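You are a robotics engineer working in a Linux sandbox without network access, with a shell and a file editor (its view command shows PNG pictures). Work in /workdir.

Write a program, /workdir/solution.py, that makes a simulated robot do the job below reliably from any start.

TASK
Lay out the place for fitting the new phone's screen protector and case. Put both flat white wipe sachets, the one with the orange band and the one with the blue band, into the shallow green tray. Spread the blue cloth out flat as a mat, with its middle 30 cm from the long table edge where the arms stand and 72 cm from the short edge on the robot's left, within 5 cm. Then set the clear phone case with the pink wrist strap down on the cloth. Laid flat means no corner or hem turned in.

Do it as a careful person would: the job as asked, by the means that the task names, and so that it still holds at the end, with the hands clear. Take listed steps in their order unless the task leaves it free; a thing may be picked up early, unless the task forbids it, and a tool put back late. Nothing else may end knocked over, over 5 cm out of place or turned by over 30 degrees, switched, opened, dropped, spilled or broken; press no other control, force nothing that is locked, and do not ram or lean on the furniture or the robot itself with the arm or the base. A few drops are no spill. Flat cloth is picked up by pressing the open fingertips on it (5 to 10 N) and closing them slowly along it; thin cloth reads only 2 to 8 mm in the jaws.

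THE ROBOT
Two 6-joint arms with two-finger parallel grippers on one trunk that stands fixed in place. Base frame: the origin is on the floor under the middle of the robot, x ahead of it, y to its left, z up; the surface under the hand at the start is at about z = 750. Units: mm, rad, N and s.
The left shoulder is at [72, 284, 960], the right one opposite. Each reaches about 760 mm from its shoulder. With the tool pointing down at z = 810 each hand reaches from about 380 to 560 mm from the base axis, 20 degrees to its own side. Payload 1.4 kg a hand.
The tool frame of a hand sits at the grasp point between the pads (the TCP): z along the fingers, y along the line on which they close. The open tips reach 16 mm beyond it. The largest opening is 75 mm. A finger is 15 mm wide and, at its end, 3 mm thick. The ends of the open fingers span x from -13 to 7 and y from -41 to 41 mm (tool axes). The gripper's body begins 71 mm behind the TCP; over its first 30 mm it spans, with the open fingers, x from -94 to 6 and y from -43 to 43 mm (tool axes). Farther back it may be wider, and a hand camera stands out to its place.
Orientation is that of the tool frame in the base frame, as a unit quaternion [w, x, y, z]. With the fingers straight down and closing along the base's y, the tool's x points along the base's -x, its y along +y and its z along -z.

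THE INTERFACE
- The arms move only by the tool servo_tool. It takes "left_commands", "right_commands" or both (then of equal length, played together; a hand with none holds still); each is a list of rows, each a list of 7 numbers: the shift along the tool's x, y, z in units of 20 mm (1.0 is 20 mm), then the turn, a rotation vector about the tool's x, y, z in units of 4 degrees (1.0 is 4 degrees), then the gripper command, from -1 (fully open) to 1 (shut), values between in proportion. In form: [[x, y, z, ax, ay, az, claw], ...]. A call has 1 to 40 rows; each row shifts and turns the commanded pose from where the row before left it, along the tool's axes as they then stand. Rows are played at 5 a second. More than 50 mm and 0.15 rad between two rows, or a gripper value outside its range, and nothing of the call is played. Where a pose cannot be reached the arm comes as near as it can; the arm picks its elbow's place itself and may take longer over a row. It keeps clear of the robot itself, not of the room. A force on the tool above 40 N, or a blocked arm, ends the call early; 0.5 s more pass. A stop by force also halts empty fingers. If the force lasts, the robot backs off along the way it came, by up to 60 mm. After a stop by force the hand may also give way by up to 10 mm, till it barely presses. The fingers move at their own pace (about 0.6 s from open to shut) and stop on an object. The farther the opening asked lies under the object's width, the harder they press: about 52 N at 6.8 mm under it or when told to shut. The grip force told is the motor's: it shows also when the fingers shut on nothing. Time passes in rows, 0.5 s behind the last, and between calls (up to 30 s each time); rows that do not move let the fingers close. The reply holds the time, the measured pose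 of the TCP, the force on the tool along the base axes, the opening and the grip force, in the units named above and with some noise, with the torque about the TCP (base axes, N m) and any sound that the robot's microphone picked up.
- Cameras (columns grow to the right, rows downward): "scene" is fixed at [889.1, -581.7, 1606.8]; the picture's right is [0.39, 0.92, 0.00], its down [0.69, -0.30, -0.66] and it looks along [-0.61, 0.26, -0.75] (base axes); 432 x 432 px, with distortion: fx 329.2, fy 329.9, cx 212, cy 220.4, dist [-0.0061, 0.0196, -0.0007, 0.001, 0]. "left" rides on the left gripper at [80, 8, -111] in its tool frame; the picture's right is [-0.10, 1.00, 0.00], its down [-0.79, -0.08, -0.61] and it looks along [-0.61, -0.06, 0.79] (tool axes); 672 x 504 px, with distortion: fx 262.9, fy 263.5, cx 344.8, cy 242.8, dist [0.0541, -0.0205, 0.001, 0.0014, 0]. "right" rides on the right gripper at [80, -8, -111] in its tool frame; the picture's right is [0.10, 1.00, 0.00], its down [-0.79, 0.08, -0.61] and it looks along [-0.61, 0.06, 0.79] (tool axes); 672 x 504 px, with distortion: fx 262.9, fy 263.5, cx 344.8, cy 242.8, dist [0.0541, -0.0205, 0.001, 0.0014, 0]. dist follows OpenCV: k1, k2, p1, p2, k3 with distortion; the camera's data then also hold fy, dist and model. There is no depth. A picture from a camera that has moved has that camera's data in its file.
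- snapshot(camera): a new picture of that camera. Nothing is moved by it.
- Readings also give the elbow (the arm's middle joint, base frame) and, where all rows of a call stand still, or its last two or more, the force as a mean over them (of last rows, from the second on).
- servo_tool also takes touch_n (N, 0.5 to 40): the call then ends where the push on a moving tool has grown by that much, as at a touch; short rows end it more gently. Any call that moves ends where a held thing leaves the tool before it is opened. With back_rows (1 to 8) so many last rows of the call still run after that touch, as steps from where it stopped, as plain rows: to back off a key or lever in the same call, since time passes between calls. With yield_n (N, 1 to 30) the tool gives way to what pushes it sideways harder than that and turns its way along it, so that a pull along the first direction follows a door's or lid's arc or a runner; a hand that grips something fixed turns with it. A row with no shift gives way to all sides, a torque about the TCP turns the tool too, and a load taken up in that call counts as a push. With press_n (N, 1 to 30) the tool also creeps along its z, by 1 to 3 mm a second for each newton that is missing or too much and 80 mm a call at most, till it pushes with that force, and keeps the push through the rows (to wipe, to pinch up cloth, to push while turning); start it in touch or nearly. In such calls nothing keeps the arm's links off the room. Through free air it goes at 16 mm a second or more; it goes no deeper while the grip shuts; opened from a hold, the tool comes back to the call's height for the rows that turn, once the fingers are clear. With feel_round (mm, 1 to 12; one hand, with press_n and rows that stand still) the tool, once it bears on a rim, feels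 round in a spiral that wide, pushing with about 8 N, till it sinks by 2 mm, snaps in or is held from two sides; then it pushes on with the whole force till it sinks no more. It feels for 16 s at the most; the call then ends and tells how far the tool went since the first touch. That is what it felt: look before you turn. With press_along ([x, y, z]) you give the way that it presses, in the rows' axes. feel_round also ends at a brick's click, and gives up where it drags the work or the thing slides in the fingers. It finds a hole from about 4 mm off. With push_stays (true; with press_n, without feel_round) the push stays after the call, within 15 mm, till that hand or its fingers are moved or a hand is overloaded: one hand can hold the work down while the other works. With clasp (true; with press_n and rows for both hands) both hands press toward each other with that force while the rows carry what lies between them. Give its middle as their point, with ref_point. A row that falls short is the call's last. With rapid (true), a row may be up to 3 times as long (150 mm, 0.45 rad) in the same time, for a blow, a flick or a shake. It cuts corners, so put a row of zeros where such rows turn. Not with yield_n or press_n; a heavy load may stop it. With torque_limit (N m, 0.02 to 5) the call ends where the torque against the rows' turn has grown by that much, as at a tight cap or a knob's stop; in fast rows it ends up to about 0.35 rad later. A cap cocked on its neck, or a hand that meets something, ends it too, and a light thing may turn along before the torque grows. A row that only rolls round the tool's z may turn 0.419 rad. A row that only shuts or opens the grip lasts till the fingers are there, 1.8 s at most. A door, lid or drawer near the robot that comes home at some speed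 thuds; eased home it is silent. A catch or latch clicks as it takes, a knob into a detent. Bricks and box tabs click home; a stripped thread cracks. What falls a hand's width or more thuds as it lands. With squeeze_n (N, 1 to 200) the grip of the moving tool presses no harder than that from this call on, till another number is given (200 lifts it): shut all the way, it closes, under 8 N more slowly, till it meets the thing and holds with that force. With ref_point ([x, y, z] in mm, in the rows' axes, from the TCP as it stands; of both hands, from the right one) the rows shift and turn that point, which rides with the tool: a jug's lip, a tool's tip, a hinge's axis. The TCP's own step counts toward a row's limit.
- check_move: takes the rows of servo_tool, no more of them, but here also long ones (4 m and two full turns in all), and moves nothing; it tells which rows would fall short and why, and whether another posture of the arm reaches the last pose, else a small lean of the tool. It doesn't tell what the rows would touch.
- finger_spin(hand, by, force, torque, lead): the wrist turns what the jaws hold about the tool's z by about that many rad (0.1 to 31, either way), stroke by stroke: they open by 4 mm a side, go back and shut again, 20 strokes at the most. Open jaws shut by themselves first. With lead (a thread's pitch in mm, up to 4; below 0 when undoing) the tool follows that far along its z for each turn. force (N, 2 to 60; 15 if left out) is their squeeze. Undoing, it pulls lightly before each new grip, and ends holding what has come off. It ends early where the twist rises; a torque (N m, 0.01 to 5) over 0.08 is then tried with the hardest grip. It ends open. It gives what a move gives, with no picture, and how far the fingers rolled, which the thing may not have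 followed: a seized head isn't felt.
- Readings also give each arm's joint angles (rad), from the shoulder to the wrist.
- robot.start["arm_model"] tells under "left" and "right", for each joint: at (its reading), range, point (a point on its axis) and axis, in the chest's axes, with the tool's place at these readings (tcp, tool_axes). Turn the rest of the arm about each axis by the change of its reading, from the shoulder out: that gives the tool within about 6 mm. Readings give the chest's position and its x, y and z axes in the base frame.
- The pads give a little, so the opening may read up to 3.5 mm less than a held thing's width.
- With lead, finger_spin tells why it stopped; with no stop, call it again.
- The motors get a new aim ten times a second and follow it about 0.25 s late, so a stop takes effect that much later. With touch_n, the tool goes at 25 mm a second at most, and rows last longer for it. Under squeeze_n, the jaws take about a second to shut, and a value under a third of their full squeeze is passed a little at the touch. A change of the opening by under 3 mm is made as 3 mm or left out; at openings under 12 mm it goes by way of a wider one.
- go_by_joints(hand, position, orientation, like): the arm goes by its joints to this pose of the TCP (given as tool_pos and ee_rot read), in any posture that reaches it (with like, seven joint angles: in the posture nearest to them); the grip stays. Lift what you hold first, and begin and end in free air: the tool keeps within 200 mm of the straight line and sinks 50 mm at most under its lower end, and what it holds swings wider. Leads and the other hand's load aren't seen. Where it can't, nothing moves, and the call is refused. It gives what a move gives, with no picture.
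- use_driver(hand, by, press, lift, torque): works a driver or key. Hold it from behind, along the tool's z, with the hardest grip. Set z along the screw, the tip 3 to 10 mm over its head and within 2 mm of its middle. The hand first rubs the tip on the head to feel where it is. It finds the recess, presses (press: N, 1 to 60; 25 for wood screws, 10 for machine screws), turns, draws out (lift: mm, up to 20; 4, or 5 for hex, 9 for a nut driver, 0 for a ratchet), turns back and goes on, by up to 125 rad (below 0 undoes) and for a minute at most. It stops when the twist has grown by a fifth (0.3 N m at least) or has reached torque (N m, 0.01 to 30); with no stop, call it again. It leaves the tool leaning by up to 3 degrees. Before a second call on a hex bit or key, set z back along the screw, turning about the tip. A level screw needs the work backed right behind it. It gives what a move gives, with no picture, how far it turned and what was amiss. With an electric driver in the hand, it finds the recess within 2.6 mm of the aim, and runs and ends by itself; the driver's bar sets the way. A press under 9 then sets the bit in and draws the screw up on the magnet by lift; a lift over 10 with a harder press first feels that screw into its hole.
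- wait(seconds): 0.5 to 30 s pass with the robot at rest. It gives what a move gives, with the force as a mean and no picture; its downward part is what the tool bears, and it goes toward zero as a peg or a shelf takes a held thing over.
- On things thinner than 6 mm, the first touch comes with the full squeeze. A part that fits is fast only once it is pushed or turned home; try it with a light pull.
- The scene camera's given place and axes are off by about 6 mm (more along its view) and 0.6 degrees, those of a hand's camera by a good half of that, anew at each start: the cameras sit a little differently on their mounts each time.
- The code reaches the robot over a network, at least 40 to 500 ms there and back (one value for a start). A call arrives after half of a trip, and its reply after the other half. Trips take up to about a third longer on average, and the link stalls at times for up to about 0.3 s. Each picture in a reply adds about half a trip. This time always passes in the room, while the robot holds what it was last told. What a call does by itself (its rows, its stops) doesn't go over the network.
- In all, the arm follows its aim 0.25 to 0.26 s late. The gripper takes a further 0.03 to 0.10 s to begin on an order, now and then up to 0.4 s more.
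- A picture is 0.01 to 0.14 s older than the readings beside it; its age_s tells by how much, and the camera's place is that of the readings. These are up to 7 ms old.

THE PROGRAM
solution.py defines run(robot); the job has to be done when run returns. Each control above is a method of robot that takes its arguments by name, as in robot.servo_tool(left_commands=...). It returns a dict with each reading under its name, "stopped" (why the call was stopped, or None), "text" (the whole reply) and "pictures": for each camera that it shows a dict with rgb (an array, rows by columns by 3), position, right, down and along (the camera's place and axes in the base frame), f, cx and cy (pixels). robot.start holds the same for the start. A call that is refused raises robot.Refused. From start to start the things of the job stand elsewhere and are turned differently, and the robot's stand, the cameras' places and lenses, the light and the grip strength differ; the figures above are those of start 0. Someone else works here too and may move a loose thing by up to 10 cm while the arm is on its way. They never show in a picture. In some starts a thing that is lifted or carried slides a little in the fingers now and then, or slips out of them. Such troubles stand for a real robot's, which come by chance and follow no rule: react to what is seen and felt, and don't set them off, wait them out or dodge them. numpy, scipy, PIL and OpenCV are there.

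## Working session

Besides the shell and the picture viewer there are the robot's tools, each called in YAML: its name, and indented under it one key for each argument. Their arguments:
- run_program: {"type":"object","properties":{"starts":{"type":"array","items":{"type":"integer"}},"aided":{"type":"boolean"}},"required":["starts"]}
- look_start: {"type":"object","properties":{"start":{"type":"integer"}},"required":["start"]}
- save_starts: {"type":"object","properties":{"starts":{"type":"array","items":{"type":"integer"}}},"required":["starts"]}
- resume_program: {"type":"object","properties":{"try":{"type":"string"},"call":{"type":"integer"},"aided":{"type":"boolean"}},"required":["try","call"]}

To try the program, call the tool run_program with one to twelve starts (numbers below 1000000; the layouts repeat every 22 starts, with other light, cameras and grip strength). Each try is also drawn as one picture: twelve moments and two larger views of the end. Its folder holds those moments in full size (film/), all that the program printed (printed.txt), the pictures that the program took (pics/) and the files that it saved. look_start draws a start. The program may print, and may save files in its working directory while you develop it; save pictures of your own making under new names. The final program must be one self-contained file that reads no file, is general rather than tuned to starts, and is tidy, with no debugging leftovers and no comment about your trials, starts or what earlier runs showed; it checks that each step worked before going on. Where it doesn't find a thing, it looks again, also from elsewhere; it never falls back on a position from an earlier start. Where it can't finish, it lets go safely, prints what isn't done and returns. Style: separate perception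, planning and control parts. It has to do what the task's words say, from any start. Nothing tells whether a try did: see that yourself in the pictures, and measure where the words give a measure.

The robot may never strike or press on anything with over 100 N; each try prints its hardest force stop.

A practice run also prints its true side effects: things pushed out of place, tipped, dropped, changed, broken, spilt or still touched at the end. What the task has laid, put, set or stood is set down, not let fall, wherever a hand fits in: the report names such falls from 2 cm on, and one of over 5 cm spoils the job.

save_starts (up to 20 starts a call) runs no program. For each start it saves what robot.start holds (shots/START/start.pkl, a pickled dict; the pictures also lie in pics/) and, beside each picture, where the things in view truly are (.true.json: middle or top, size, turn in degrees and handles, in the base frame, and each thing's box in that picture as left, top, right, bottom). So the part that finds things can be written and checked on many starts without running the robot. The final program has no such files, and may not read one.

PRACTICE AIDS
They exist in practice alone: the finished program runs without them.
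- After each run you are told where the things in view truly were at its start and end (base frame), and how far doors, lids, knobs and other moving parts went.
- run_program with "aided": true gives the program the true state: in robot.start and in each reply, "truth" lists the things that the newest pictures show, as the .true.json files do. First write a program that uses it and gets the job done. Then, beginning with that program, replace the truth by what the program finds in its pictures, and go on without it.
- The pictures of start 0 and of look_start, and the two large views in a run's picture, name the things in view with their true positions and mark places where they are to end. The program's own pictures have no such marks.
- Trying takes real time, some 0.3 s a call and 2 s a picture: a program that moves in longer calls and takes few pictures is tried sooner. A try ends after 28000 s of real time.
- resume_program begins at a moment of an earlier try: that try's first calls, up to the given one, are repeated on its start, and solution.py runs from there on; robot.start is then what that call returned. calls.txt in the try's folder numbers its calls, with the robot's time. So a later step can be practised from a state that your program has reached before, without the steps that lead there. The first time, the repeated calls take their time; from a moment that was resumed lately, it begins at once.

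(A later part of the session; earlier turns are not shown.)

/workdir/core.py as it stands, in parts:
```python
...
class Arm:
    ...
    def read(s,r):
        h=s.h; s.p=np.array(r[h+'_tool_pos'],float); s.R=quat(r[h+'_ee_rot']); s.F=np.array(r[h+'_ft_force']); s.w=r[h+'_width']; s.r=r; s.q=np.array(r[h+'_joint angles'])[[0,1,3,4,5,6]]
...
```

```bash
cd /workdir && md5sum solution.py sol.py && wc -l solution.py && python -c "import ast;ast.parse(open('solution.py').read());print('ok')" && grep -n "open(\|pickle\|imwrite\|np.load\|truth" solution.py | head
```

```text
3b6290d8fd6482f101eb93a4a06540c1  solution.py
3b6290d8fd6482f101eb93a4a06540c1  sol.py
1469 solution.py
ok
```

run_program:
  starts: [2211,2212,2213,2214,2215,2216,2217,2218,2219,2220,2221]
  aided: false

```text
start 2211: the program ran to its end; ended at 306 s after 171 calls; force stops 0; side effects: none; picture: runs/041_start2211/film.png
truly, at the start (base frame, mm): dry wipe sachet middle [247.0, 445.0, 751.0], turned 93.0 degrees; fitting tray middle [354.0, 357.0, 756.0], turned -170.0 degrees; wet wipe sachet middle [256.0, 112.0, 751.0], turned 79.0 degrees; microfibre cloth middle [304.0, -2.0, 751.0], its own corners [[222.0, 68.0, 751.0], [234.0, -79.0, 751.0], [381.0, -71.0, 751.0], [369.0, 76.0, 751.0]], 100% lying open; clear middle patch top [450.0, -170.0, 750.0], turned -90.0 degrees; clear phone case middle [522.0, 434.0, 758.0], turned -133.0 degrees; wrist strap middle [593.0, 303.0, 754.0]; screen protector middle [486.0, 454.0, 751.0], turned -170.0 degrees; backing film middle [490.0, 455.0, 751.0], turned -170.0 degrees; card holder middle [411.0, -357.0, 752.0], turned -92.0 degrees; paper sleeve middle [484.0, 469.0, 752.0]; new phone middle [632.0, 126.0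, 755.0], turned -90.0 degrees; trapezium card middle [286.0, -391.0, 750.0], turned -86.0 degrees; triangle card middle [369.0, -381.0, 751.0], turned -54.0 degrees; strap collar middle [597.0, 358.0, 756.0], turned to -0.8 degrees (shut -95.0, open 95.0); circle card middle [350.0, -403.0, 750.0], turned -90.0 degrees
truly, at the end (base frame, mm): dry wipe sachet middle [366.0, 315.0, 755.0], turned 100.0 degrees; fitting tray middle [354.0, 357.0, 756.0], turned -170.0 degrees; wet wipe sachet middle [354.0, 391.0, 755.0], turned -170.0 degrees; microfibre cloth middle [453.0, -174.0, 751.0], its own corners [[368.0, -109.0, 751.0], [388.0, -255.0, 751.0], [534.0, -238.0, 751.0], [514.0, -92.0, 751.0]], 100% lying open; clear middle patch top [450.0, -170.0, 750.0], turned -90.0 degrees; clear phone case middle [454.0, -180.0, 756.0], turned 16.0 degrees; trapezium card middle [286.0, -391.0, 750.0], turned -86.0 degrees; star card middle [309.0, -413.0, 751.0], turned -90.0 degrees; circle card middle [350.0, -403.0, 750.0], turned -90.0 degrees; triangle card middle [369.0, -381.0, 751.0], turned -54.0 degrees; card holder middle [411.0, -357.0, 752.0], turned -92.0 degrees; square card middle [250.0, -508.0, 750.0], turned -80.0 degrees; clear wrapper middle [383.0, -483.0, 752.0]; screen protector middle [486.0, 453.0, 752.0], turned -170.0 degrees; backing film middle [489.0, 454.0, 752.0], turned -170.0 degrees; paper sleeve middle [482.0, 467.0, 753.0]
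truly, parts that move: strap collar turns from -95 (shut) to 95 (open) degrees: -0.8 at the start, -12.4 to 90.5 on the way, 0.9 at the end; strap ring turns from -55 (shut) to 105 (open) degrees: 0.1 at the start, 0.1 to 52.4 on the way, 41 at the end; new phone power key slides from 0 (shut) to 1 (open) mm: -0 at the start, -0 to -0 on the way, -0 at the end
The job is done.

start 2212: the program ran to its end; ended at 346 s after 172 calls; force stops 0; side effects: none; picture: runs/041_start2212/film.png
truly, at the start (base frame, mm): dry wipe sachet middle [343.0, 353.0, 751.0], turned 87.0 degrees; fitting tray middle [449.0, 176.0, 756.0], turned 101.0 degrees; wet wipe sachet middle [239.0, 182.0, 751.0], turned -85.0 degrees; microfibre cloth middle [354.0, -52.0, 751.0], its own corners [[272.0, 18.0, 751.0], [284.0, -129.0, 751.0], [431.0, -121.0, 751.0], [419.0, 26.0, 751.0]], 100% lying open; clear middle patch top [500.0, -220.0, 750.0], turned -90.0 degrees; clear phone case middle [572.0, 384.0, 758.0], turned -133.0 degrees; screen protector middle [536.0, 404.0, 751.0], turned -170.0 degrees; backing film middle [540.0, 405.0, 751.0], turned -170.0 degrees; wrist strap middle [643.0, 253.0, 754.0]; paper sleeve middle [534.0, 419.0, 752.0]; strap collar middle [647.0, 308.0, 756.0], turned to -0.8 degrees (shut -95.0, open 95.0); trapezium card middle [336.0, -441.0, 750.0], turned -86.0 degrees; card holder middle [461.0, -407.0, 752.0], turned -92.0 degrees; triangle card middle [419.0, -431.0, 751.0], turned -54.0 degrees; new phone middle [682.0, 76.0, 755.0], turned -90.0 degrees; circle card middle [400.0, -453.0, 750.0], turned -90.0 degrees
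truly, at the end (base frame, mm): dry wipe sachet middle [413.0, 173.0, 755.0], turned 10.0 degrees; fitting tray middle [454.0, 178.0, 756.0], turned 100.0 degrees; wet wipe sachet middle [494.0, 187.0, 755.0], turned -169.0 degrees; microfibre cloth middle [496.0, -219.0, 750.0], its own corners [[415.0, -149.0, 751.0], [426.0, -296.0, 751.0], [573.0, -288.0, 751.0], [562.0, -141.0, 751.0]], 100% lying open; clear middle patch top [500.0, -220.0, 750.0], turned -90.0 degrees; clear phone case middle [495.0, -225.0, 756.0], turned 56.0 degrees; trapezium card middle [336.0, -441.0, 750.0], turned -86.0 degrees; star card middle [359.0, -463.0, 751.0], turned -90.0 degrees; circle card middle [400.0, -453.0, 750.0], turned -90.0 degrees; triangle card middle [419.0, -431.0, 751.0], turned -54.0 degrees; strap collar middle [401.0, -171.0, 756.0], turned to 1.0 degrees (shut -95.0, open 95.0); strap ring middle [418.0, -179.0, 756.0], turned to 33.3 degrees (shut -55.0, open 105.0); card holder middle [461.0, -407.0, 752.0], turned -92.0 degrees; wrist strap middle [365.0, -130.0, 754.0]; square card middle [300.0, -558.0, 750.0], turned -80.0 degrees; clear wrapper middle [433.0, -533.0, 752.0]
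truly, parts that move: strap collar turns from -95 (shut) to 95 (open) degrees: -0.8 at the start, -12.4 to 92.6 on the way, 1 at the end; strap ring turns from -55 (shut) to 105 (open) degrees: 0.1 at the start, -6 to 47.7 on the way, 33.3 at the end
The job is done.

start 2213: the program ran to its end; ended at 251 s after 163 calls; force stops 0; side effects: none; picture: runs/041_start2213/film.png
truly, at the start (base frame, mm): dry wipe sachet middle [346.0, -37.0, 751.0], turned 132.0 degrees; fitting tray middle [525.0, -95.0, 756.0], turned 116.0 degrees; wet wipe sachet middle [334.0, -145.0, 751.0], turned -18.0 degrees; microfibre cloth middle [248.0, -322.0, 751.0], its own corners [[241.0, -215.0, 751.0], [145.0, -327.0, 751.0], [254.0, -425.0, 751.0], [350.0, -313.0, 751.0]], 100% lying open; clear middle patch top [233.0, -544.0, 750.0], turned -135.0 degrees; clear phone case middle [711.0, -169.0, 758.0], turned -178.0 degrees; new phone middle [571.0, -464.0, 755.0], turned -135.0 degrees; card holder middle [74.0, -649.0, 752.0], turned -137.0 degrees; felt squeegee middle [477.0, -668.0, 753.0], turned -123.0 degrees; triangle card middle [27.0, -637.0, 751.0], turned -99.0 degrees
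truly, at the end (base frame, mm): dry wipe sachet middle [494.0, -115.0, 755.0], turned 116.0 degrees; fitting tray middle [523.0, -96.0, 756.0], turned 116.0 degrees; wet wipe sachet middle [556.0, -82.0, 755.0], turned 26.0 degrees; microfibre cloth middle [247.0, -535.0, 750.0], its own corners [[242.0, -428.0, 750.0], [144.0, -536.0, 751.0], [249.0, -638.0, 751.0], [349.0, -530.0, 751.0]], 100% lying open; clear middle patch top [233.0, -544.0, 750.0], turned -135.0 degrees; clear phone case middle [248.0, -537.0, 756.0], turned -3.0 degrees; wrist strap middle [258.0, -377.0, 754.0]; strap collar middle [245.0, -429.0, 757.0], turned to -0.7 degrees (shut -95.0, open 95.0)
truly, parts that move: strap collar turns from -95 (shut) to 95 (open) degrees: -0.8 at the start, -0.8 to 86.4 on the way, -0.7 at the end; new phone power key slides from 0 (shut) to 1 (open) mm: -0 at the start, -0 to -0 on the way, -0 at the end; new phone volume down key slides from 0 (shut) to 1 (open) mm: -0 at the start, -0 to -0 on the way, -0 at the end; new phone volume up key slides from 0 (shut) to 1 (open) mm: -0 at the start, -0 to -0 on the way, -0 at the end; strap ring turns from -55 (shut) to 105 (open) degrees: 0.1 at the start, -32.7 to 45.6 on the way, 38.3 at the end
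The job is done.

start 2214: the program ran to its end; ended at 614 s after 283 calls; force stops 0; side effects: none; picture: runs/041_start2214/film.png
truly, at the start (base frame, mm): dry wipe sachet middle [253.0, 444.0, 751.0], turned 80.0 degrees; fitting tray middle [373.0, 348.0, 756.0], turned 24.0 degrees; wet wipe sachet middle [281.0, 160.0, 751.0], turned -137.0 degrees; microfibre cloth middle [354.0, -2.0, 751.0], its own corners [[272.0, 68.0, 751.0], [284.0, -79.0, 751.0], [431.0, -71.0, 751.0], [419.0, 76.0, 751.0]], 100% lying open; clear middle patch top [500.0, -170.0, 750.0], turned -90.0 degrees; clear phone case middle [572.0, 434.0, 758.0], turned -133.0 degrees; screen protector middle [536.0, 454.0, 751.0], turned -170.0 degrees; backing film middle [540.0, 455.0, 751.0], turned -170.0 degrees; wrist strap middle [643.0, 303.0, 754.0]; paper sleeve middle [534.0, 469.0, 752.0]; strap collar middle [647.0, 358.0, 756.0], turned to -0.8 degrees (shut -95.0, open 95.0); new phone middle [682.0, 126.0, 755.0], turned -90.0 degrees; trapezium card middle [336.0, -391.0, 750.0], turned -86.0 degrees; card holder middle [461.0, -357.0, 752.0], turned -92.0 degrees; triangle card middle [419.0, -381.0, 751.0], turned -54.0 degrees; star card middle [359.0, -413.0, 751.0], turned -90.0 degrees
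truly, at the end (base frame, mm): dry wipe sachet middle [358.0, 377.0, 755.0], turned 114.0 degrees; fitting tray middle [374.0, 345.0, 756.0], turned 24.0 degrees; wet wipe sachet middle [392.0, 312.0, 755.0], turned -65.0 degrees; microfibre cloth middle [490.0, -176.0, 750.0], its own corners [[423.0, -92.0, 751.0], [407.0, -238.0, 751.0], [553.0, -258.0, 751.0], [569.0, -111.0, 751.0]], 100% lying open; clear middle patch top [500.0, -170.0, 750.0], turned -90.0 degrees; clear phone case middle [494.0, -183.0, 756.0], turned 78.0 degrees; trapezium card middle [336.0, -391.0, 750.0], turned -86.0 degrees; star card middle [359.0, -413.0, 751.0], turned -90.0 degrees; circle card middle [400.0, -403.0, 750.0], turned -90.0 degrees; triangle card middle [419.0, -381.0, 751.0], turned -54.0 degrees; square card middle [300.0, -508.0, 750.0], turned -80.0 degrees; card holder middle [461.0, -357.0, 752.0], turned -92.0 degrees; strap collar middle [389.0, -160.0, 756.0], turned to 1.0 degrees (shut -95.0, open 95.0); clear wrapper middle [433.0, -483.0, 752.0]; wrist strap middle [359.0, -117.0, 754.0]; screen protector middle [536.0, 454.0, 752.0], turned -170.0 degrees
truly, parts that move: strap collar turns from -95 (shut) to 95 (open) degrees: -0.8 at the start, -10.8 to 86.6 on the way, 1 at the end; strap ring turns from -55 (shut) to 105 (open) degrees: 0.1 at the start, -26 to 35.6 on the way, 13.2 at the end; new phone power key slides from 0 (shut) to 1 (open) mm: -0 at the start, -0 to -0 on the way, -0 at the end; new phone volume down key slides from 0 (shut) to 1 (open) mm: -0 at the start, -0 to -0 on the way, -0 at the end
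Setback: no hand can reach it
Setback: no hand can reach it
The job is done.

start 2215: the program ran to its end; ended at 273 s after 189 calls; force stops 0; side effects: none; picture: runs/041_start2215/film.png
truly, at the start (base frame, mm): dry wipe sachet middle [294.0, 303.0, 751.0], turned 14.0 degrees; fitting tray middle [349.0, 418.0, 756.0], turned 86.0 degrees; wet wipe sachet middle [233.0, 28.0, 751.0], turned -60.0 degrees; microfibre cloth middle [354.0, -52.0, 751.0], its own corners [[272.0, 19.0, 751.0], [284.0, -129.0, 751.0], [431.0, -121.0, 751.0], [419.0, 26.0, 751.0]], 100% lying open; clear middle patch top [500.0, -220.0, 750.0], turned -90.0 degrees; clear phone case middle [572.0, 384.0, 758.0], turned -133.0 degrees; trapezium card middle [336.0, -441.0, 750.0], turned -85.0 degrees; card holder middle [462.0, -407.0, 752.0], turned -92.0 degrees; triangle card middle [420.0, -431.0, 751.0], turned -54.0 degrees; circle card middle [400.0, -453.0, 750.0], turned -90.0 degrees; star card middle [360.0, -463.0, 751.0], turned -90.0 degrees; screen protector middle [536.0, 404.0, 751.0], turned -170.0 degrees; backing film middle [540.0, 405.0, 751.0], turned -170.0 degrees; paper sleeve middle [534.0, 419.0, 752.0]; wrist strap middle [643.0, 253.0, 754.0]
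truly, at the end (base frame, mm): dry wipe sachet middle [313.0, 417.0, 755.0], turned 87.0 degrees; fitting tray middle [349.0, 418.0, 756.0], turned 86.0 degrees; wet wipe sachet middle [387.0, 412.0, 755.0], turned -4.0 degrees; microfibre cloth middle [502.0, -214.0, 750.0], its own corners [[420.0, -144.0, 751.0], [433.0, -291.0, 751.0], [580.0, -282.0, 751.0], [567.0, -135.0, 751.0]], 100% lying open; clear middle patch top [500.0, -220.0, 750.0], turned -90.0 degrees; clear phone case middle [499.0, -220.0, 756.0], turned 76.0 degrees; trapezium card middle [336.0, -441.0, 750.0], turned -85.0 degrees; star card middle [360.0, -463.0, 751.0], turned -90.0 degrees; strap collar middle [392.0, -201.0, 756.0], turned to 1.0 degrees (shut -95.0, open 95.0); wrist strap middle [350.0, -171.0, 754.0]; circle card middle [400.0, -453.0, 750.0], turned -90.0 degrees; triangle card middle [420.0, -431.0, 751.0], turned -54.0 degrees; card holder middle [462.0, -407.0, 752.0], turned -92.0 degrees; square card middle [300.0, -558.0, 750.0], turned -80.0 degrees; clear wrapper middle [433.0, -533.0, 752.0]; screen protector middle [536.0, 404.0, 752.0], turned -170.0 degrees
truly, parts that move: strap collar turns from -95 (shut) to 95 (open) degrees: -0.8 at the start, -9.7 to 87.4 on the way, 1 at the end; strap ring turns from -55 (shut) to 105 (open) degrees: 0.1 at the start, -11.3 to 38.7 on the way, 33.6 at the end
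The job is done.

start 2216: the program ran to its end; ended at 227 s after 148 calls; force stops 0; side effects: none; picture: runs/041_start2216/film.png
truly, at the start (base frame, mm): dry wipe sachet middle [385.0, 121.0, 751.0], turned 155.0 degrees; fitting tray middle [416.0, -44.0, 756.0], turned 136.0 degrees; wet wipe sachet middle [314.0, -187.0, 751.0], turned -39.0 degrees; microfibre cloth middle [178.0, -252.0, 751.0], its own corners [[170.0, -144.0, 751.0], [74.0, -256.0, 751.0], [184.0, -355.0, 751.0], [280.0, -243.0, 751.0]], 100% lying open; clear middle patch top [163.0, -474.0, 750.0], turned -135.0 degrees; clear phone case middle [641.0, -98.0, 758.0], turned -178.0 degrees; new phone middle [501.0, -393.0, 755.0], turned -135.0 degrees; felt squeegee middle [406.0, -597.0, 753.0], turned -123.0 degrees; card holder middle [3.0, -579.0, 752.0], turned -137.0 degrees; screen protector middle [630.0, -58.0, 751.0], turned 145.0 degrees; backing film middle [632.0, -60.0, 751.0], turned 145.0 degrees; triangle card middle [-43.0, -566.0, 751.0], turned -99.0 degrees; paper sleeve middle [638.0, -46.0, 752.0]; wrist strap middle [598.0, -240.0, 754.0]; circle card middle [-73.0, -568.0, 750.0], turned -135.0 degrees; trapezium card middle [-110.0, -514.0, 750.0], turned -130.0 degrees
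truly, at the end (base frame, mm): dry wipe sachet middle [440.0, -13.0, 755.0], turned 135.0 degrees; fitting tray middle [418.0, -42.0, 756.0], turned 136.0 degrees; wet wipe sachet middle [397.0, -66.0, 755.0], turned -134.0 degrees; microfibre cloth middle [162.0, -469.0, 750.0], its own corners [[170.0, -362.0, 751.0], [59.0, -459.0, 751.0], [153.0, -572.0, 751.0], [264.0, -475.0, 751.0]], 100% lying open; clear middle patch top [163.0, -474.0, 750.0], turned -135.0 degrees; clear phone case middle [158.0, -477.0, 756.0], turned -75.0 degrees; strap collar middle [261.0, -441.0, 756.0], turned to 1.0 degrees (shut -95.0, open 95.0); strap ring middle [243.0, -449.0, 756.0], turned to 35.0 degrees (shut -55.0, open 105.0); wrist strap middle [312.0, -447.0, 754.0]; new phone middle [501.0, -393.0, 755.0], turned -135.0 degrees; felt squeegee middle [406.0, -597.0, 753.0], turned -123.0 degrees
truly, parts that move: strap collar turns from -95 (shut) to 95 (open) degrees: -0.8 at the start, -1.7 to 88.7 on the way, 1 at the end; strap ring turns from -55 (shut) to 105 (open) degrees: 0.1 at the start, 0.1 to 40.4 on the way, 35 at the end; new phone power key slides from 0 (shut) to 1 (open) mm: -0 at the start, -0 to -0 on the way, -0 at the end; new phone volume down key slides from 0 (shut) to 1 (open) mm: -0 at the start, -0 to -0 on the way, -0 at the end; new phone volume up key slides from 0 (shut) to 1 (open) mm: -0 at the start, -0 to -0 on the way, -0 at the end
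The job is done.

start 2217: the program ran to its end; ended at 274 s after 184 calls; force stops 0; side effects: none; picture: runs/041_start2217/film.png
truly, at the start (base frame, mm): dry wipe sachet middle [210.0, 384.0, 751.0], turned 25.0 degrees; fitting tray middle [336.0, 263.0, 756.0], turned -92.0 degrees; wet wipe sachet middle [344.0, 144.0, 751.0], turned 132.0 degrees; microfibre cloth middle [304.0, -2.0, 751.0], its own corners [[222.0, 69.0, 751.0], [234.0, -79.0, 751.0], [381.0, -71.0, 751.0], [369.0, 76.0, 751.0]], 100% lying open; clear middle patch top [450.0, -170.0, 750.0], turned -90.0 degrees; clear phone case middle [522.0, 434.0, 758.0], turned -133.0 degrees; wrist strap middle [593.0, 303.0, 754.0]; card holder middle [412.0, -357.0, 752.0], turned -92.0 degrees; trapezium card middle [286.0, -391.0, 750.0], turned -85.0 degrees; triangle card middle [370.0, -381.0, 751.0], turned -54.0 degrees; screen protector middle [486.0, 454.0, 751.0], turned -170.0 degrees; backing film middle [490.0, 455.0, 751.0], turned -170.0 degrees; paper sleeve middle [484.0, 469.0, 752.0]; new phone middle [632.0, 126.0, 755.0], turned -90.0 degrees; circle card middle [350.0, -403.0, 750.0], turned -90.0 degrees; strap collar middle [597.0, 358.0, 756.0], turned to -0.8 degrees (shut -95.0, open 95.0)
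truly, at the end (base frame, mm): dry wipe sachet middle [306.0, 267.0, 755.0], turned -93.0 degrees; fitting tray middle [339.0, 263.0, 756.0], turned -92.0 degrees; wet wipe sachet middle [383.0, 269.0, 755.0], turned 88.0 degrees; microfibre cloth middle [459.0, -179.0, 750.0], its own corners [[377.0, -110.0, 751.0], [391.0, -257.0, 751.0], [537.0, -246.0, 751.0], [523.0, -100.0, 751.0]], 100% lying open; clear middle patch top [450.0, -170.0, 750.0], turned -90.0 degrees; clear phone case middle [457.0, -185.0, 756.0], turned 77.0 degrees; trapezium card middle [286.0, -391.0, 750.0], turned -85.0 degrees; star card middle [310.0, -413.0, 751.0], turned -90.0 degrees; circle card middle [350.0, -403.0, 750.0], turned -90.0 degrees; triangle card middle [370.0, -381.0, 751.0], turned -54.0 degrees; card holder middle [412.0, -357.0, 752.0], turned -92.0 degrees; strap collar middle [350.0, -167.0, 756.0], turned to 1.0 degrees (shut -95.0, open 95.0); square card middle [250.0, -508.0, 750.0], turned -80.0 degrees; strap ring middle [369.0, -169.0, 756.0], turned to 32.9 degrees (shut -55.0, open 105.0); wrist strap middle [302.0, -140.0, 754.0]; clear wrapper middle [383.0, -483.0, 752.0]
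truly, parts that move: strap collar turns from -95 (shut) to 95 (open) degrees: -0.8 at the start, -11.5 to 90.5 on the way, 1 at the end; strap ring turns from -55 (shut) to 105 (open) degrees: 0.1 at the start, 0.1 to 76.7 on the way, 32.9 at the end
The job is done.

start 2218: the program ran to its end; ended at 305 s after 199 calls; force stops 0; side effects: none; picture: runs/041_start2218/film.png
truly, at the start (base frame, mm): dry wipe sachet middle [272.0, 274.0, 751.0], turned 67.0 degrees; fitting tray middle [407.0, 162.0, 756.0], turned -173.0 degrees; wet wipe sachet middle [298.0, 102.0, 751.0], turned 64.0 degrees; microfibre cloth middle [354.0, -102.0, 751.0], its own corners [[272.0, -32.0, 751.0], [284.0, -179.0, 751.0], [431.0, -171.0, 751.0], [419.0, -24.0, 751.0]], 100% lying open; clear middle patch top [500.0, -270.0, 750.0], turned -90.0 degrees; clear phone case middle [572.0, 334.0, 758.0], turned -133.0 degrees; screen protector middle [536.0, 354.0, 751.0], turned -170.0 degrees; backing film middle [540.0, 355.0, 751.0], turned -170.0 degrees; paper sleeve middle [534.0, 369.0, 752.0]; wrist strap middle [643.0, 203.0, 754.0]; trapezium card middle [336.0, -491.0, 750.0], turned -86.0 degrees; card holder middle [461.0, -457.0, 752.0], turned -92.0 degrees; triangle card middle [419.0, -481.0, 751.0], turned -54.0 degrees; strap collar middle [647.0, 258.0, 756.0], turned to -0.8 degrees (shut -95.0, open 95.0); star card middle [359.0, -513.0, 751.0], turned -90.0 degrees; circle card middle [400.0, -503.0, 750.0], turned -90.0 degrees
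truly, at the end (base frame, mm): dry wipe sachet middle [408.0, 193.0, 755.0], turned 96.0 degrees; fitting tray middle [408.0, 154.0, 756.0], turned -173.0 degrees; wet wipe sachet middle [418.0, 117.0, 755.0], turned -174.0 degrees; microfibre cloth middle [502.0, -271.0, 750.0], its own corners [[426.0, -195.0, 751.0], [427.0, -343.0, 751.0], [574.0, -344.0, 751.0], [573.0, -197.0, 751.0]], 100% lying open; clear middle patch top [500.0, -270.0, 750.0], turned -90.0 degrees; clear phone case middle [503.0, -273.0, 756.0], turned 57.0 degrees; wrist strap middle [367.0, -193.0, 754.0]; strap collar middle [407.0, -225.0, 756.0], turned to 1.0 degrees (shut -95.0, open 95.0); trapezium card middle [336.0, -491.0, 750.0], turned -86.0 degrees; star card middle [359.0, -513.0, 751.0], turned -90.0 degrees; triangle card middle [419.0, -481.0, 751.0], turned -54.0 degrees; circle card middle [400.0, -503.0, 750.0], turned -90.0 degrees; card holder middle [461.0, -457.0, 752.0], turned -92.0 degrees; paper sleeve middle [534.0, 369.0, 753.0]; screen protector middle [537.0, 354.0, 752.0], turned -170.0 degrees; backing film middle [540.0, 355.0, 752.0], turned -170.0 degrees
truly, parts that move: strap collar turns from -95 (shut) to 95 (open) degrees: -0.8 at the start, -10.3 to 91.9 on the way, 1 at the end; strap ring turns from -55 (shut) to 105 (open) degrees: 0.1 at the start, -5.7 to 54.8 on the way, 48 at the end
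Setback: the right hand was stopped: stopped in row 6 (right hand): the held thing left the tool; the commanded pose is now the measured one
The job is done.

start 2219: the program ran to its end; ended at 264 s after 175 calls; force stops 0; side effects: none; picture: runs/041_start2219/film.png
truly, at the start (base frame, mm): dry wipe sachet middle [301.0, 313.0, 751.0], turned -95.0 degrees; fitting tray middle [412.0, 348.0, 756.0], turned 176.0 degrees; wet wipe sachet middle [378.0, 65.0, 751.0], turned -166.0 degrees; microfibre cloth middle [354.0, -52.0, 751.0], its own corners [[272.0, 18.0, 751.0], [284.0, -129.0, 751.0], [431.0, -121.0, 751.0], [419.0, 26.0, 751.0]], 100% lying open; clear middle patch top [500.0, -220.0, 750.0], turned -90.0 degrees; clear phone case middle [572.0, 384.0, 758.0], turned -133.0 degrees; screen protector middle [536.0, 404.0, 751.0], turned -170.0 degrees; backing film middle [540.0, 405.0, 751.0], turned -170.0 degrees; paper sleeve middle [534.0, 419.0, 752.0]; wrist strap middle [643.0, 253.0, 754.0]; strap collar middle [647.0, 308.0, 756.0], turned to -0.8 degrees (shut -95.0, open 95.0); new phone middle [682.0, 76.0, 755.0], turned -90.0 degrees; trapezium card middle [336.0, -441.0, 750.0], turned -86.0 degrees
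truly, at the end (base frame, mm): dry wipe sachet middle [415.0, 322.0, 755.0], turned -94.0 degrees; fitting tray middle [412.0, 354.0, 756.0], turned 176.0 degrees; wet wipe sachet middle [412.0, 395.0, 755.0], turned -94.0 degrees; microfibre cloth middle [499.0, -225.0, 750.0], its own corners [[418.0, -154.0, 751.0], [430.0, -301.0, 751.0], [577.0, -294.0, 751.0], [565.0, -146.0, 751.0]], 100% lying open; clear middle patch top [500.0, -220.0, 750.0], turned -90.0 degrees; clear phone case middle [495.0, -225.0, 756.0], turned 79.0 degrees; trapezium card middle [336.0, -441.0, 750.0], turned -86.0 degrees; star card middle [359.0, -463.0, 751.0], turned -90.0 degrees; strap collar middle [387.0, -209.0, 756.0], turned to 1.0 degrees (shut -95.0, open 95.0); wrist strap middle [344.0, -181.0, 754.0]; circle card middle [400.0, -453.0, 750.0], turned -90.0 degrees; triangle card middle [419.0, -431.0, 751.0], turned -54.0 degrees; card holder middle [461.0, -407.0, 752.0], turned -92.0 degrees; square card middle [300.0, -558.0, 750.0], turned -80.0 degrees; clear wrapper middle [433.0, -533.0, 752.0]; screen protector middle [537.0, 405.0, 752.0], turned -169.0 degrees
truly, parts that move: strap collar turns from -95 (shut) to 95 (open) degrees: -0.8 at the start, -10 to 91.4 on the way, 1 at the end; strap ring turns from -55 (shut) to 105 (open) degrees: 0.1 at the start, -5.3 to 35.9 on the way, 30.5 at the end; new phone power key slides from 0 (shut) to 1 (open) mm: -0 at the start, -0 to -0 on the way, -0 at the end
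The job is done.

start 2220: the program ran to its end; ended at 358 s after 185 calls; force stops 0; side effects: none; picture: runs/041_start2220/film.png
truly, at the start (base frame, mm): dry wipe sachet middle [256.0, 281.0, 751.0], turned -103.0 degrees; fitting tray middle [366.0, 315.0, 756.0], turned -12.0 degrees; wet wipe sachet middle [242.0, 124.0, 751.0], turned -93.0 degrees; microfibre cloth middle [354.0, -52.0, 751.0], its own corners [[272.0, 18.0, 751.0], [284.0, -129.0, 751.0], [431.0, -121.0, 751.0], [419.0, 26.0, 751.0]], 100% lying open; clear middle patch top [500.0, -220.0, 750.0], turned -90.0 degrees; clear phone case middle [572.0, 384.0, 758.0], turned -133.0 degrees; screen protector middle [536.0, 404.0, 751.0], turned -170.0 degrees; backing film middle [540.0, 405.0, 751.0], turned -170.0 degrees; paper sleeve middle [534.0, 419.0, 752.0]; wrist strap middle [643.0, 253.0, 754.0]; trapezium card middle [336.0, -441.0, 750.0], turned -86.0 degrees; card holder middle [461.0, -407.0, 752.0], turned -92.0 degrees; triangle card middle [419.0, -431.0, 751.0], turned -54.0 degrees; strap collar middle [647.0, 308.0, 756.0], turned to -0.8 degrees (shut -95.0, open 95.0); circle card middle [400.0, -453.0, 750.0], turned -90.0 degrees; star card middle [359.0, -463.0, 751.0], turned -90.0 degrees
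truly, at the end (base frame, mm): dry wipe sachet middle [359.0, 280.0, 755.0], turned -102.0 degrees; fitting tray middle [366.0, 316.0, 756.0], turned -12.0 degrees; wet wipe sachet middle [381.0, 355.0, 755.0], turned -102.0 degrees; microfibre cloth middle [494.0, -209.0, 750.0], its own corners [[414.0, -137.0, 751.0], [422.0, -284.0, 751.0], [569.0, -280.0, 751.0], [561.0, -133.0, 751.0]], 100% lying open; clear middle patch top [500.0, -220.0, 750.0], turned -90.0 degrees; clear phone case middle [492.0, -208.0, 756.0], turned 60.0 degrees; trapezium card middle [336.0, -441.0, 750.0], turned -86.0 degrees; star card middle [359.0, -463.0, 751.0], turned -90.0 degrees; circle card middle [400.0, -453.0, 750.0], turned -90.0 degrees; triangle card middle [419.0, -431.0, 751.0], turned -54.0 degrees; strap collar middle [394.0, -165.0, 756.0], turned to 1.0 degrees (shut -95.0, open 95.0); wrist strap middle [353.0, -132.0, 754.0]; card holder middle [461.0, -407.0, 752.0], turned -92.0 degrees; square card middle [300.0, -558.0, 750.0], turned -80.0 degrees; clear wrapper middle [433.0, -533.0, 752.0]; screen protector middle [536.0, 404.0, 752.0], turned -170.0 degrees
truly, parts that move: strap collar turns from -95 (shut) to 95 (open) degrees: -0.8 at the start, -12.4 to 91.3 on the way, 1 at the end; new phone power key slides from 0 (shut) to 1 (open) mm: -0 at the start, -0 to -0 on the way, -0 at the end; strap ring turns from -55 (shut) to 105 (open) degrees: 0.1 at the start, -25.3 to 47.2 on the way, 45.2 at the end; new phone volume down key slides from 0 (shut) to 1 (open) mm: -0 at the start, -0 to -0 on the way, -0 at the end; new phone volume up key slides from 0 (shut) to 1 (open) mm: -0 at the start, -0 to -0 on the way, -0 at the end
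The job is done.

start 2221: the program ran to its end; ended at 262 s after 154 calls; force stops 0; side effects: none; picture: runs/041_start2221/film.png
truly, at the start (base frame, mm): dry wipe sachet middle [299.0, -23.0, 751.0], turned 128.0 degrees; fitting tray middle [448.0, -112.0, 756.0], turned 148.0 degrees; wet wipe sachet middle [240.0, -160.0, 751.0], turned -102.0 degrees; microfibre cloth middle [178.0, -322.0, 751.0], its own corners [[170.0, -215.0, 751.0], [74.0, -327.0, 751.0], [184.0, -425.0, 751.0], [280.0, -313.0, 751.0]], 100% lying open; clear middle patch top [163.0, -544.0, 750.0], turned -135.0 degrees; clear phone case middle [641.0, -169.0, 758.0], turned -178.0 degrees; new phone middle [501.0, -464.0, 755.0], turned -135.0 degrees; wrist strap middle [598.0, -311.0, 754.0]; strap collar middle [640.0, -275.0, 756.0], turned to -0.8 degrees (shut -95.0, open 95.0); felt squeegee middle [406.0, -668.0, 753.0], turned -123.0 degrees; screen protector middle [629.0, -129.0, 751.0], turned 145.0 degrees; backing film middle [632.0, -131.0, 751.0], turned 145.0 degrees; paper sleeve middle [638.0, -116.0, 752.0]
truly, at the end (base frame, mm): dry wipe sachet middle [435.0, -141.0, 755.0], turned -31.0 degrees; fitting tray middle [451.0, -106.0, 756.0], turned 148.0 degrees; wet wipe sachet middle [476.0, -71.0, 755.0], turned 147.0 degrees; microfibre cloth middle [177.0, -540.0, 751.0], its own corners [[181.0, -433.0, 751.0], [74.0, -534.0, 751.0], [173.0, -643.0, 751.0], [279.0, -540.0, 751.0]], 100% lying open; clear middle patch top [163.0, -544.0, 750.0], turned -135.0 degrees; clear phone case middle [181.0, -541.0, 756.0], turned -31.0 degrees; wrist strap middle [272.0, -413.0, 754.0]; strap collar middle [230.0, -445.0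, 756.0], turned to 1.0 degrees (shut -95.0, open 95.0); strap ring middle [223.0, -462.0, 756.0], turned to 33.5 degrees (shut -55.0, open 105.0); new phone middle [501.0, -464.0, 755.0], turned -135.0 degrees
truly, parts that move: strap collar turns from -95 (shut) to 95 (open) degrees: -0.8 at the start, -0.8 to 90.2 on the way, 1 at the end; strap ring turns from -55 (shut) to 105 (open) degrees: 0.1 at the start, -30.3 to 40 on the way, 33.5 at the end
The job is done.
```

View /workdir/runs/041_start2214/film.png

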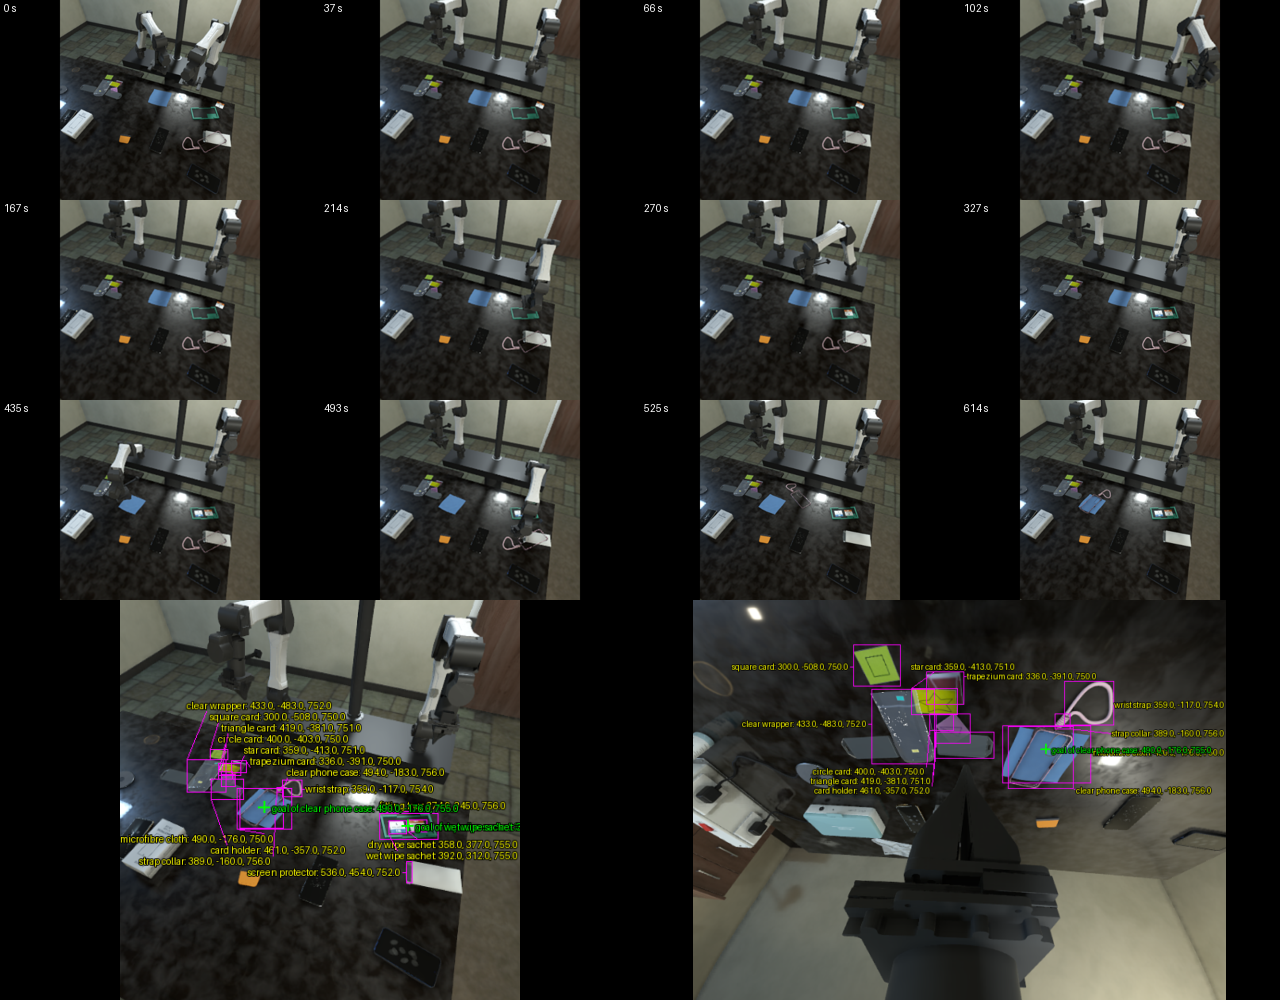

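View /workdir/runs/041_start2218/film.png

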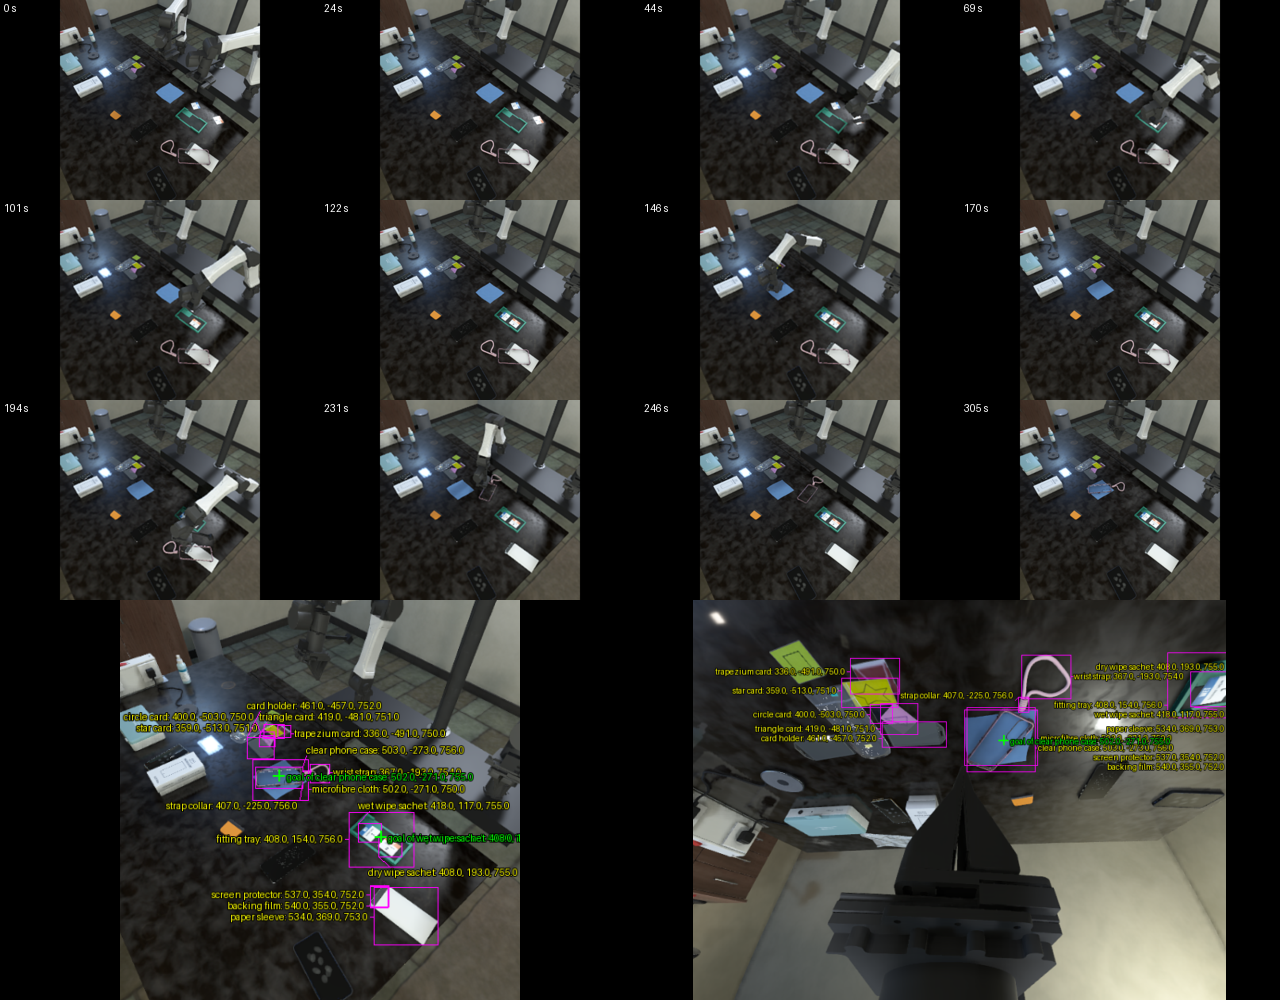

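```bash
cd /workdir && python - <<'E'
import numpy as np
d={2211:((453,-174),(450,-170),(454,-180),(354,357),(354,357)),2212:((496,-219),(500,-220),(495,-225),(449,176),(454,178)),2213:((247,-535),(233,-544),(248,-537),(525,-95),(523,-96)),2214:((490,-176),(500,-170),(494,-183),(373,348),(374,345)),2215:((502,-214),(500,-220),(499,-220),(349,418),(349,418)),2216:((162,-469),(163,-474),(158,-477),(416,-44),(418,-42)),2217:((459,-179),(450,-170),(457,-185),(336,263),(339,263)),2218:((502,-271),(500,-270),(503,-273),(407,162),(408,154)),2219:((499,-225),(500,-220),(495,-225),(412,348),(412,354)),2220:((494,-209),(500,-220),(492,-208),(366,315),(366,316)),2221:((177,-540),(163,-544),(181,-541),(448,-112),(451,-106))}
n=lambda a,b:round(float(np.hypot(a[0]-b[0],a[1]-b[1])))
for k,(c,m,s,t0,t1) in d.items(): print(k,'cloth off',n(c,m),'case off cloth middle',n(s,c),'tray moved',n(t0,t1))
E
ls runs/041_start2214; cat runs/041_start2214/printed.txt; echo; cat runs/041_start2218/printed.txt; echo; cut -c1-110 runs/041_start2218/calls.txt | grep -n -i "left the\|stop" | head; grep -n "no hand can reach" solution.py
```

```text
2211 cloth off 5 case off cloth middle 6 tray moved 0
2212 cloth off 4 case off cloth middle 6 tray moved 5
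2213 cloth off 17 case off cloth middle 2 tray moved 2
2214 cloth off 12 case off cloth middle 8 tray moved 3
2215 cloth off 6 case off cloth middle 7 tray moved 0
2216 cloth off 5 case off cloth middle 9 tray moved 3
2217 cloth off 13 case off cloth middle 6 tray moved 3
2218 cloth off 2 case off cloth middle 2 tray moved 8
2219 cloth off 5 case off cloth middle 4 tray moved 6
2220 cloth off 13 case off cloth middle 2 tray moved 1
2221 cloth off 15 case off cloth middle 4 tray moved 7
calls.txt
film
film.png
pics
printed.txt
solution.py
Setback: no hand can reach it
Setback: no hand can reach it
The job is done.

Setback: the right hand was stopped: stopped in row 6 (right hand): the held thing left the tool; the commanded pose is now the measured one
The job is done.

1217:        raise OutOfReach("no hand can reach it")
```

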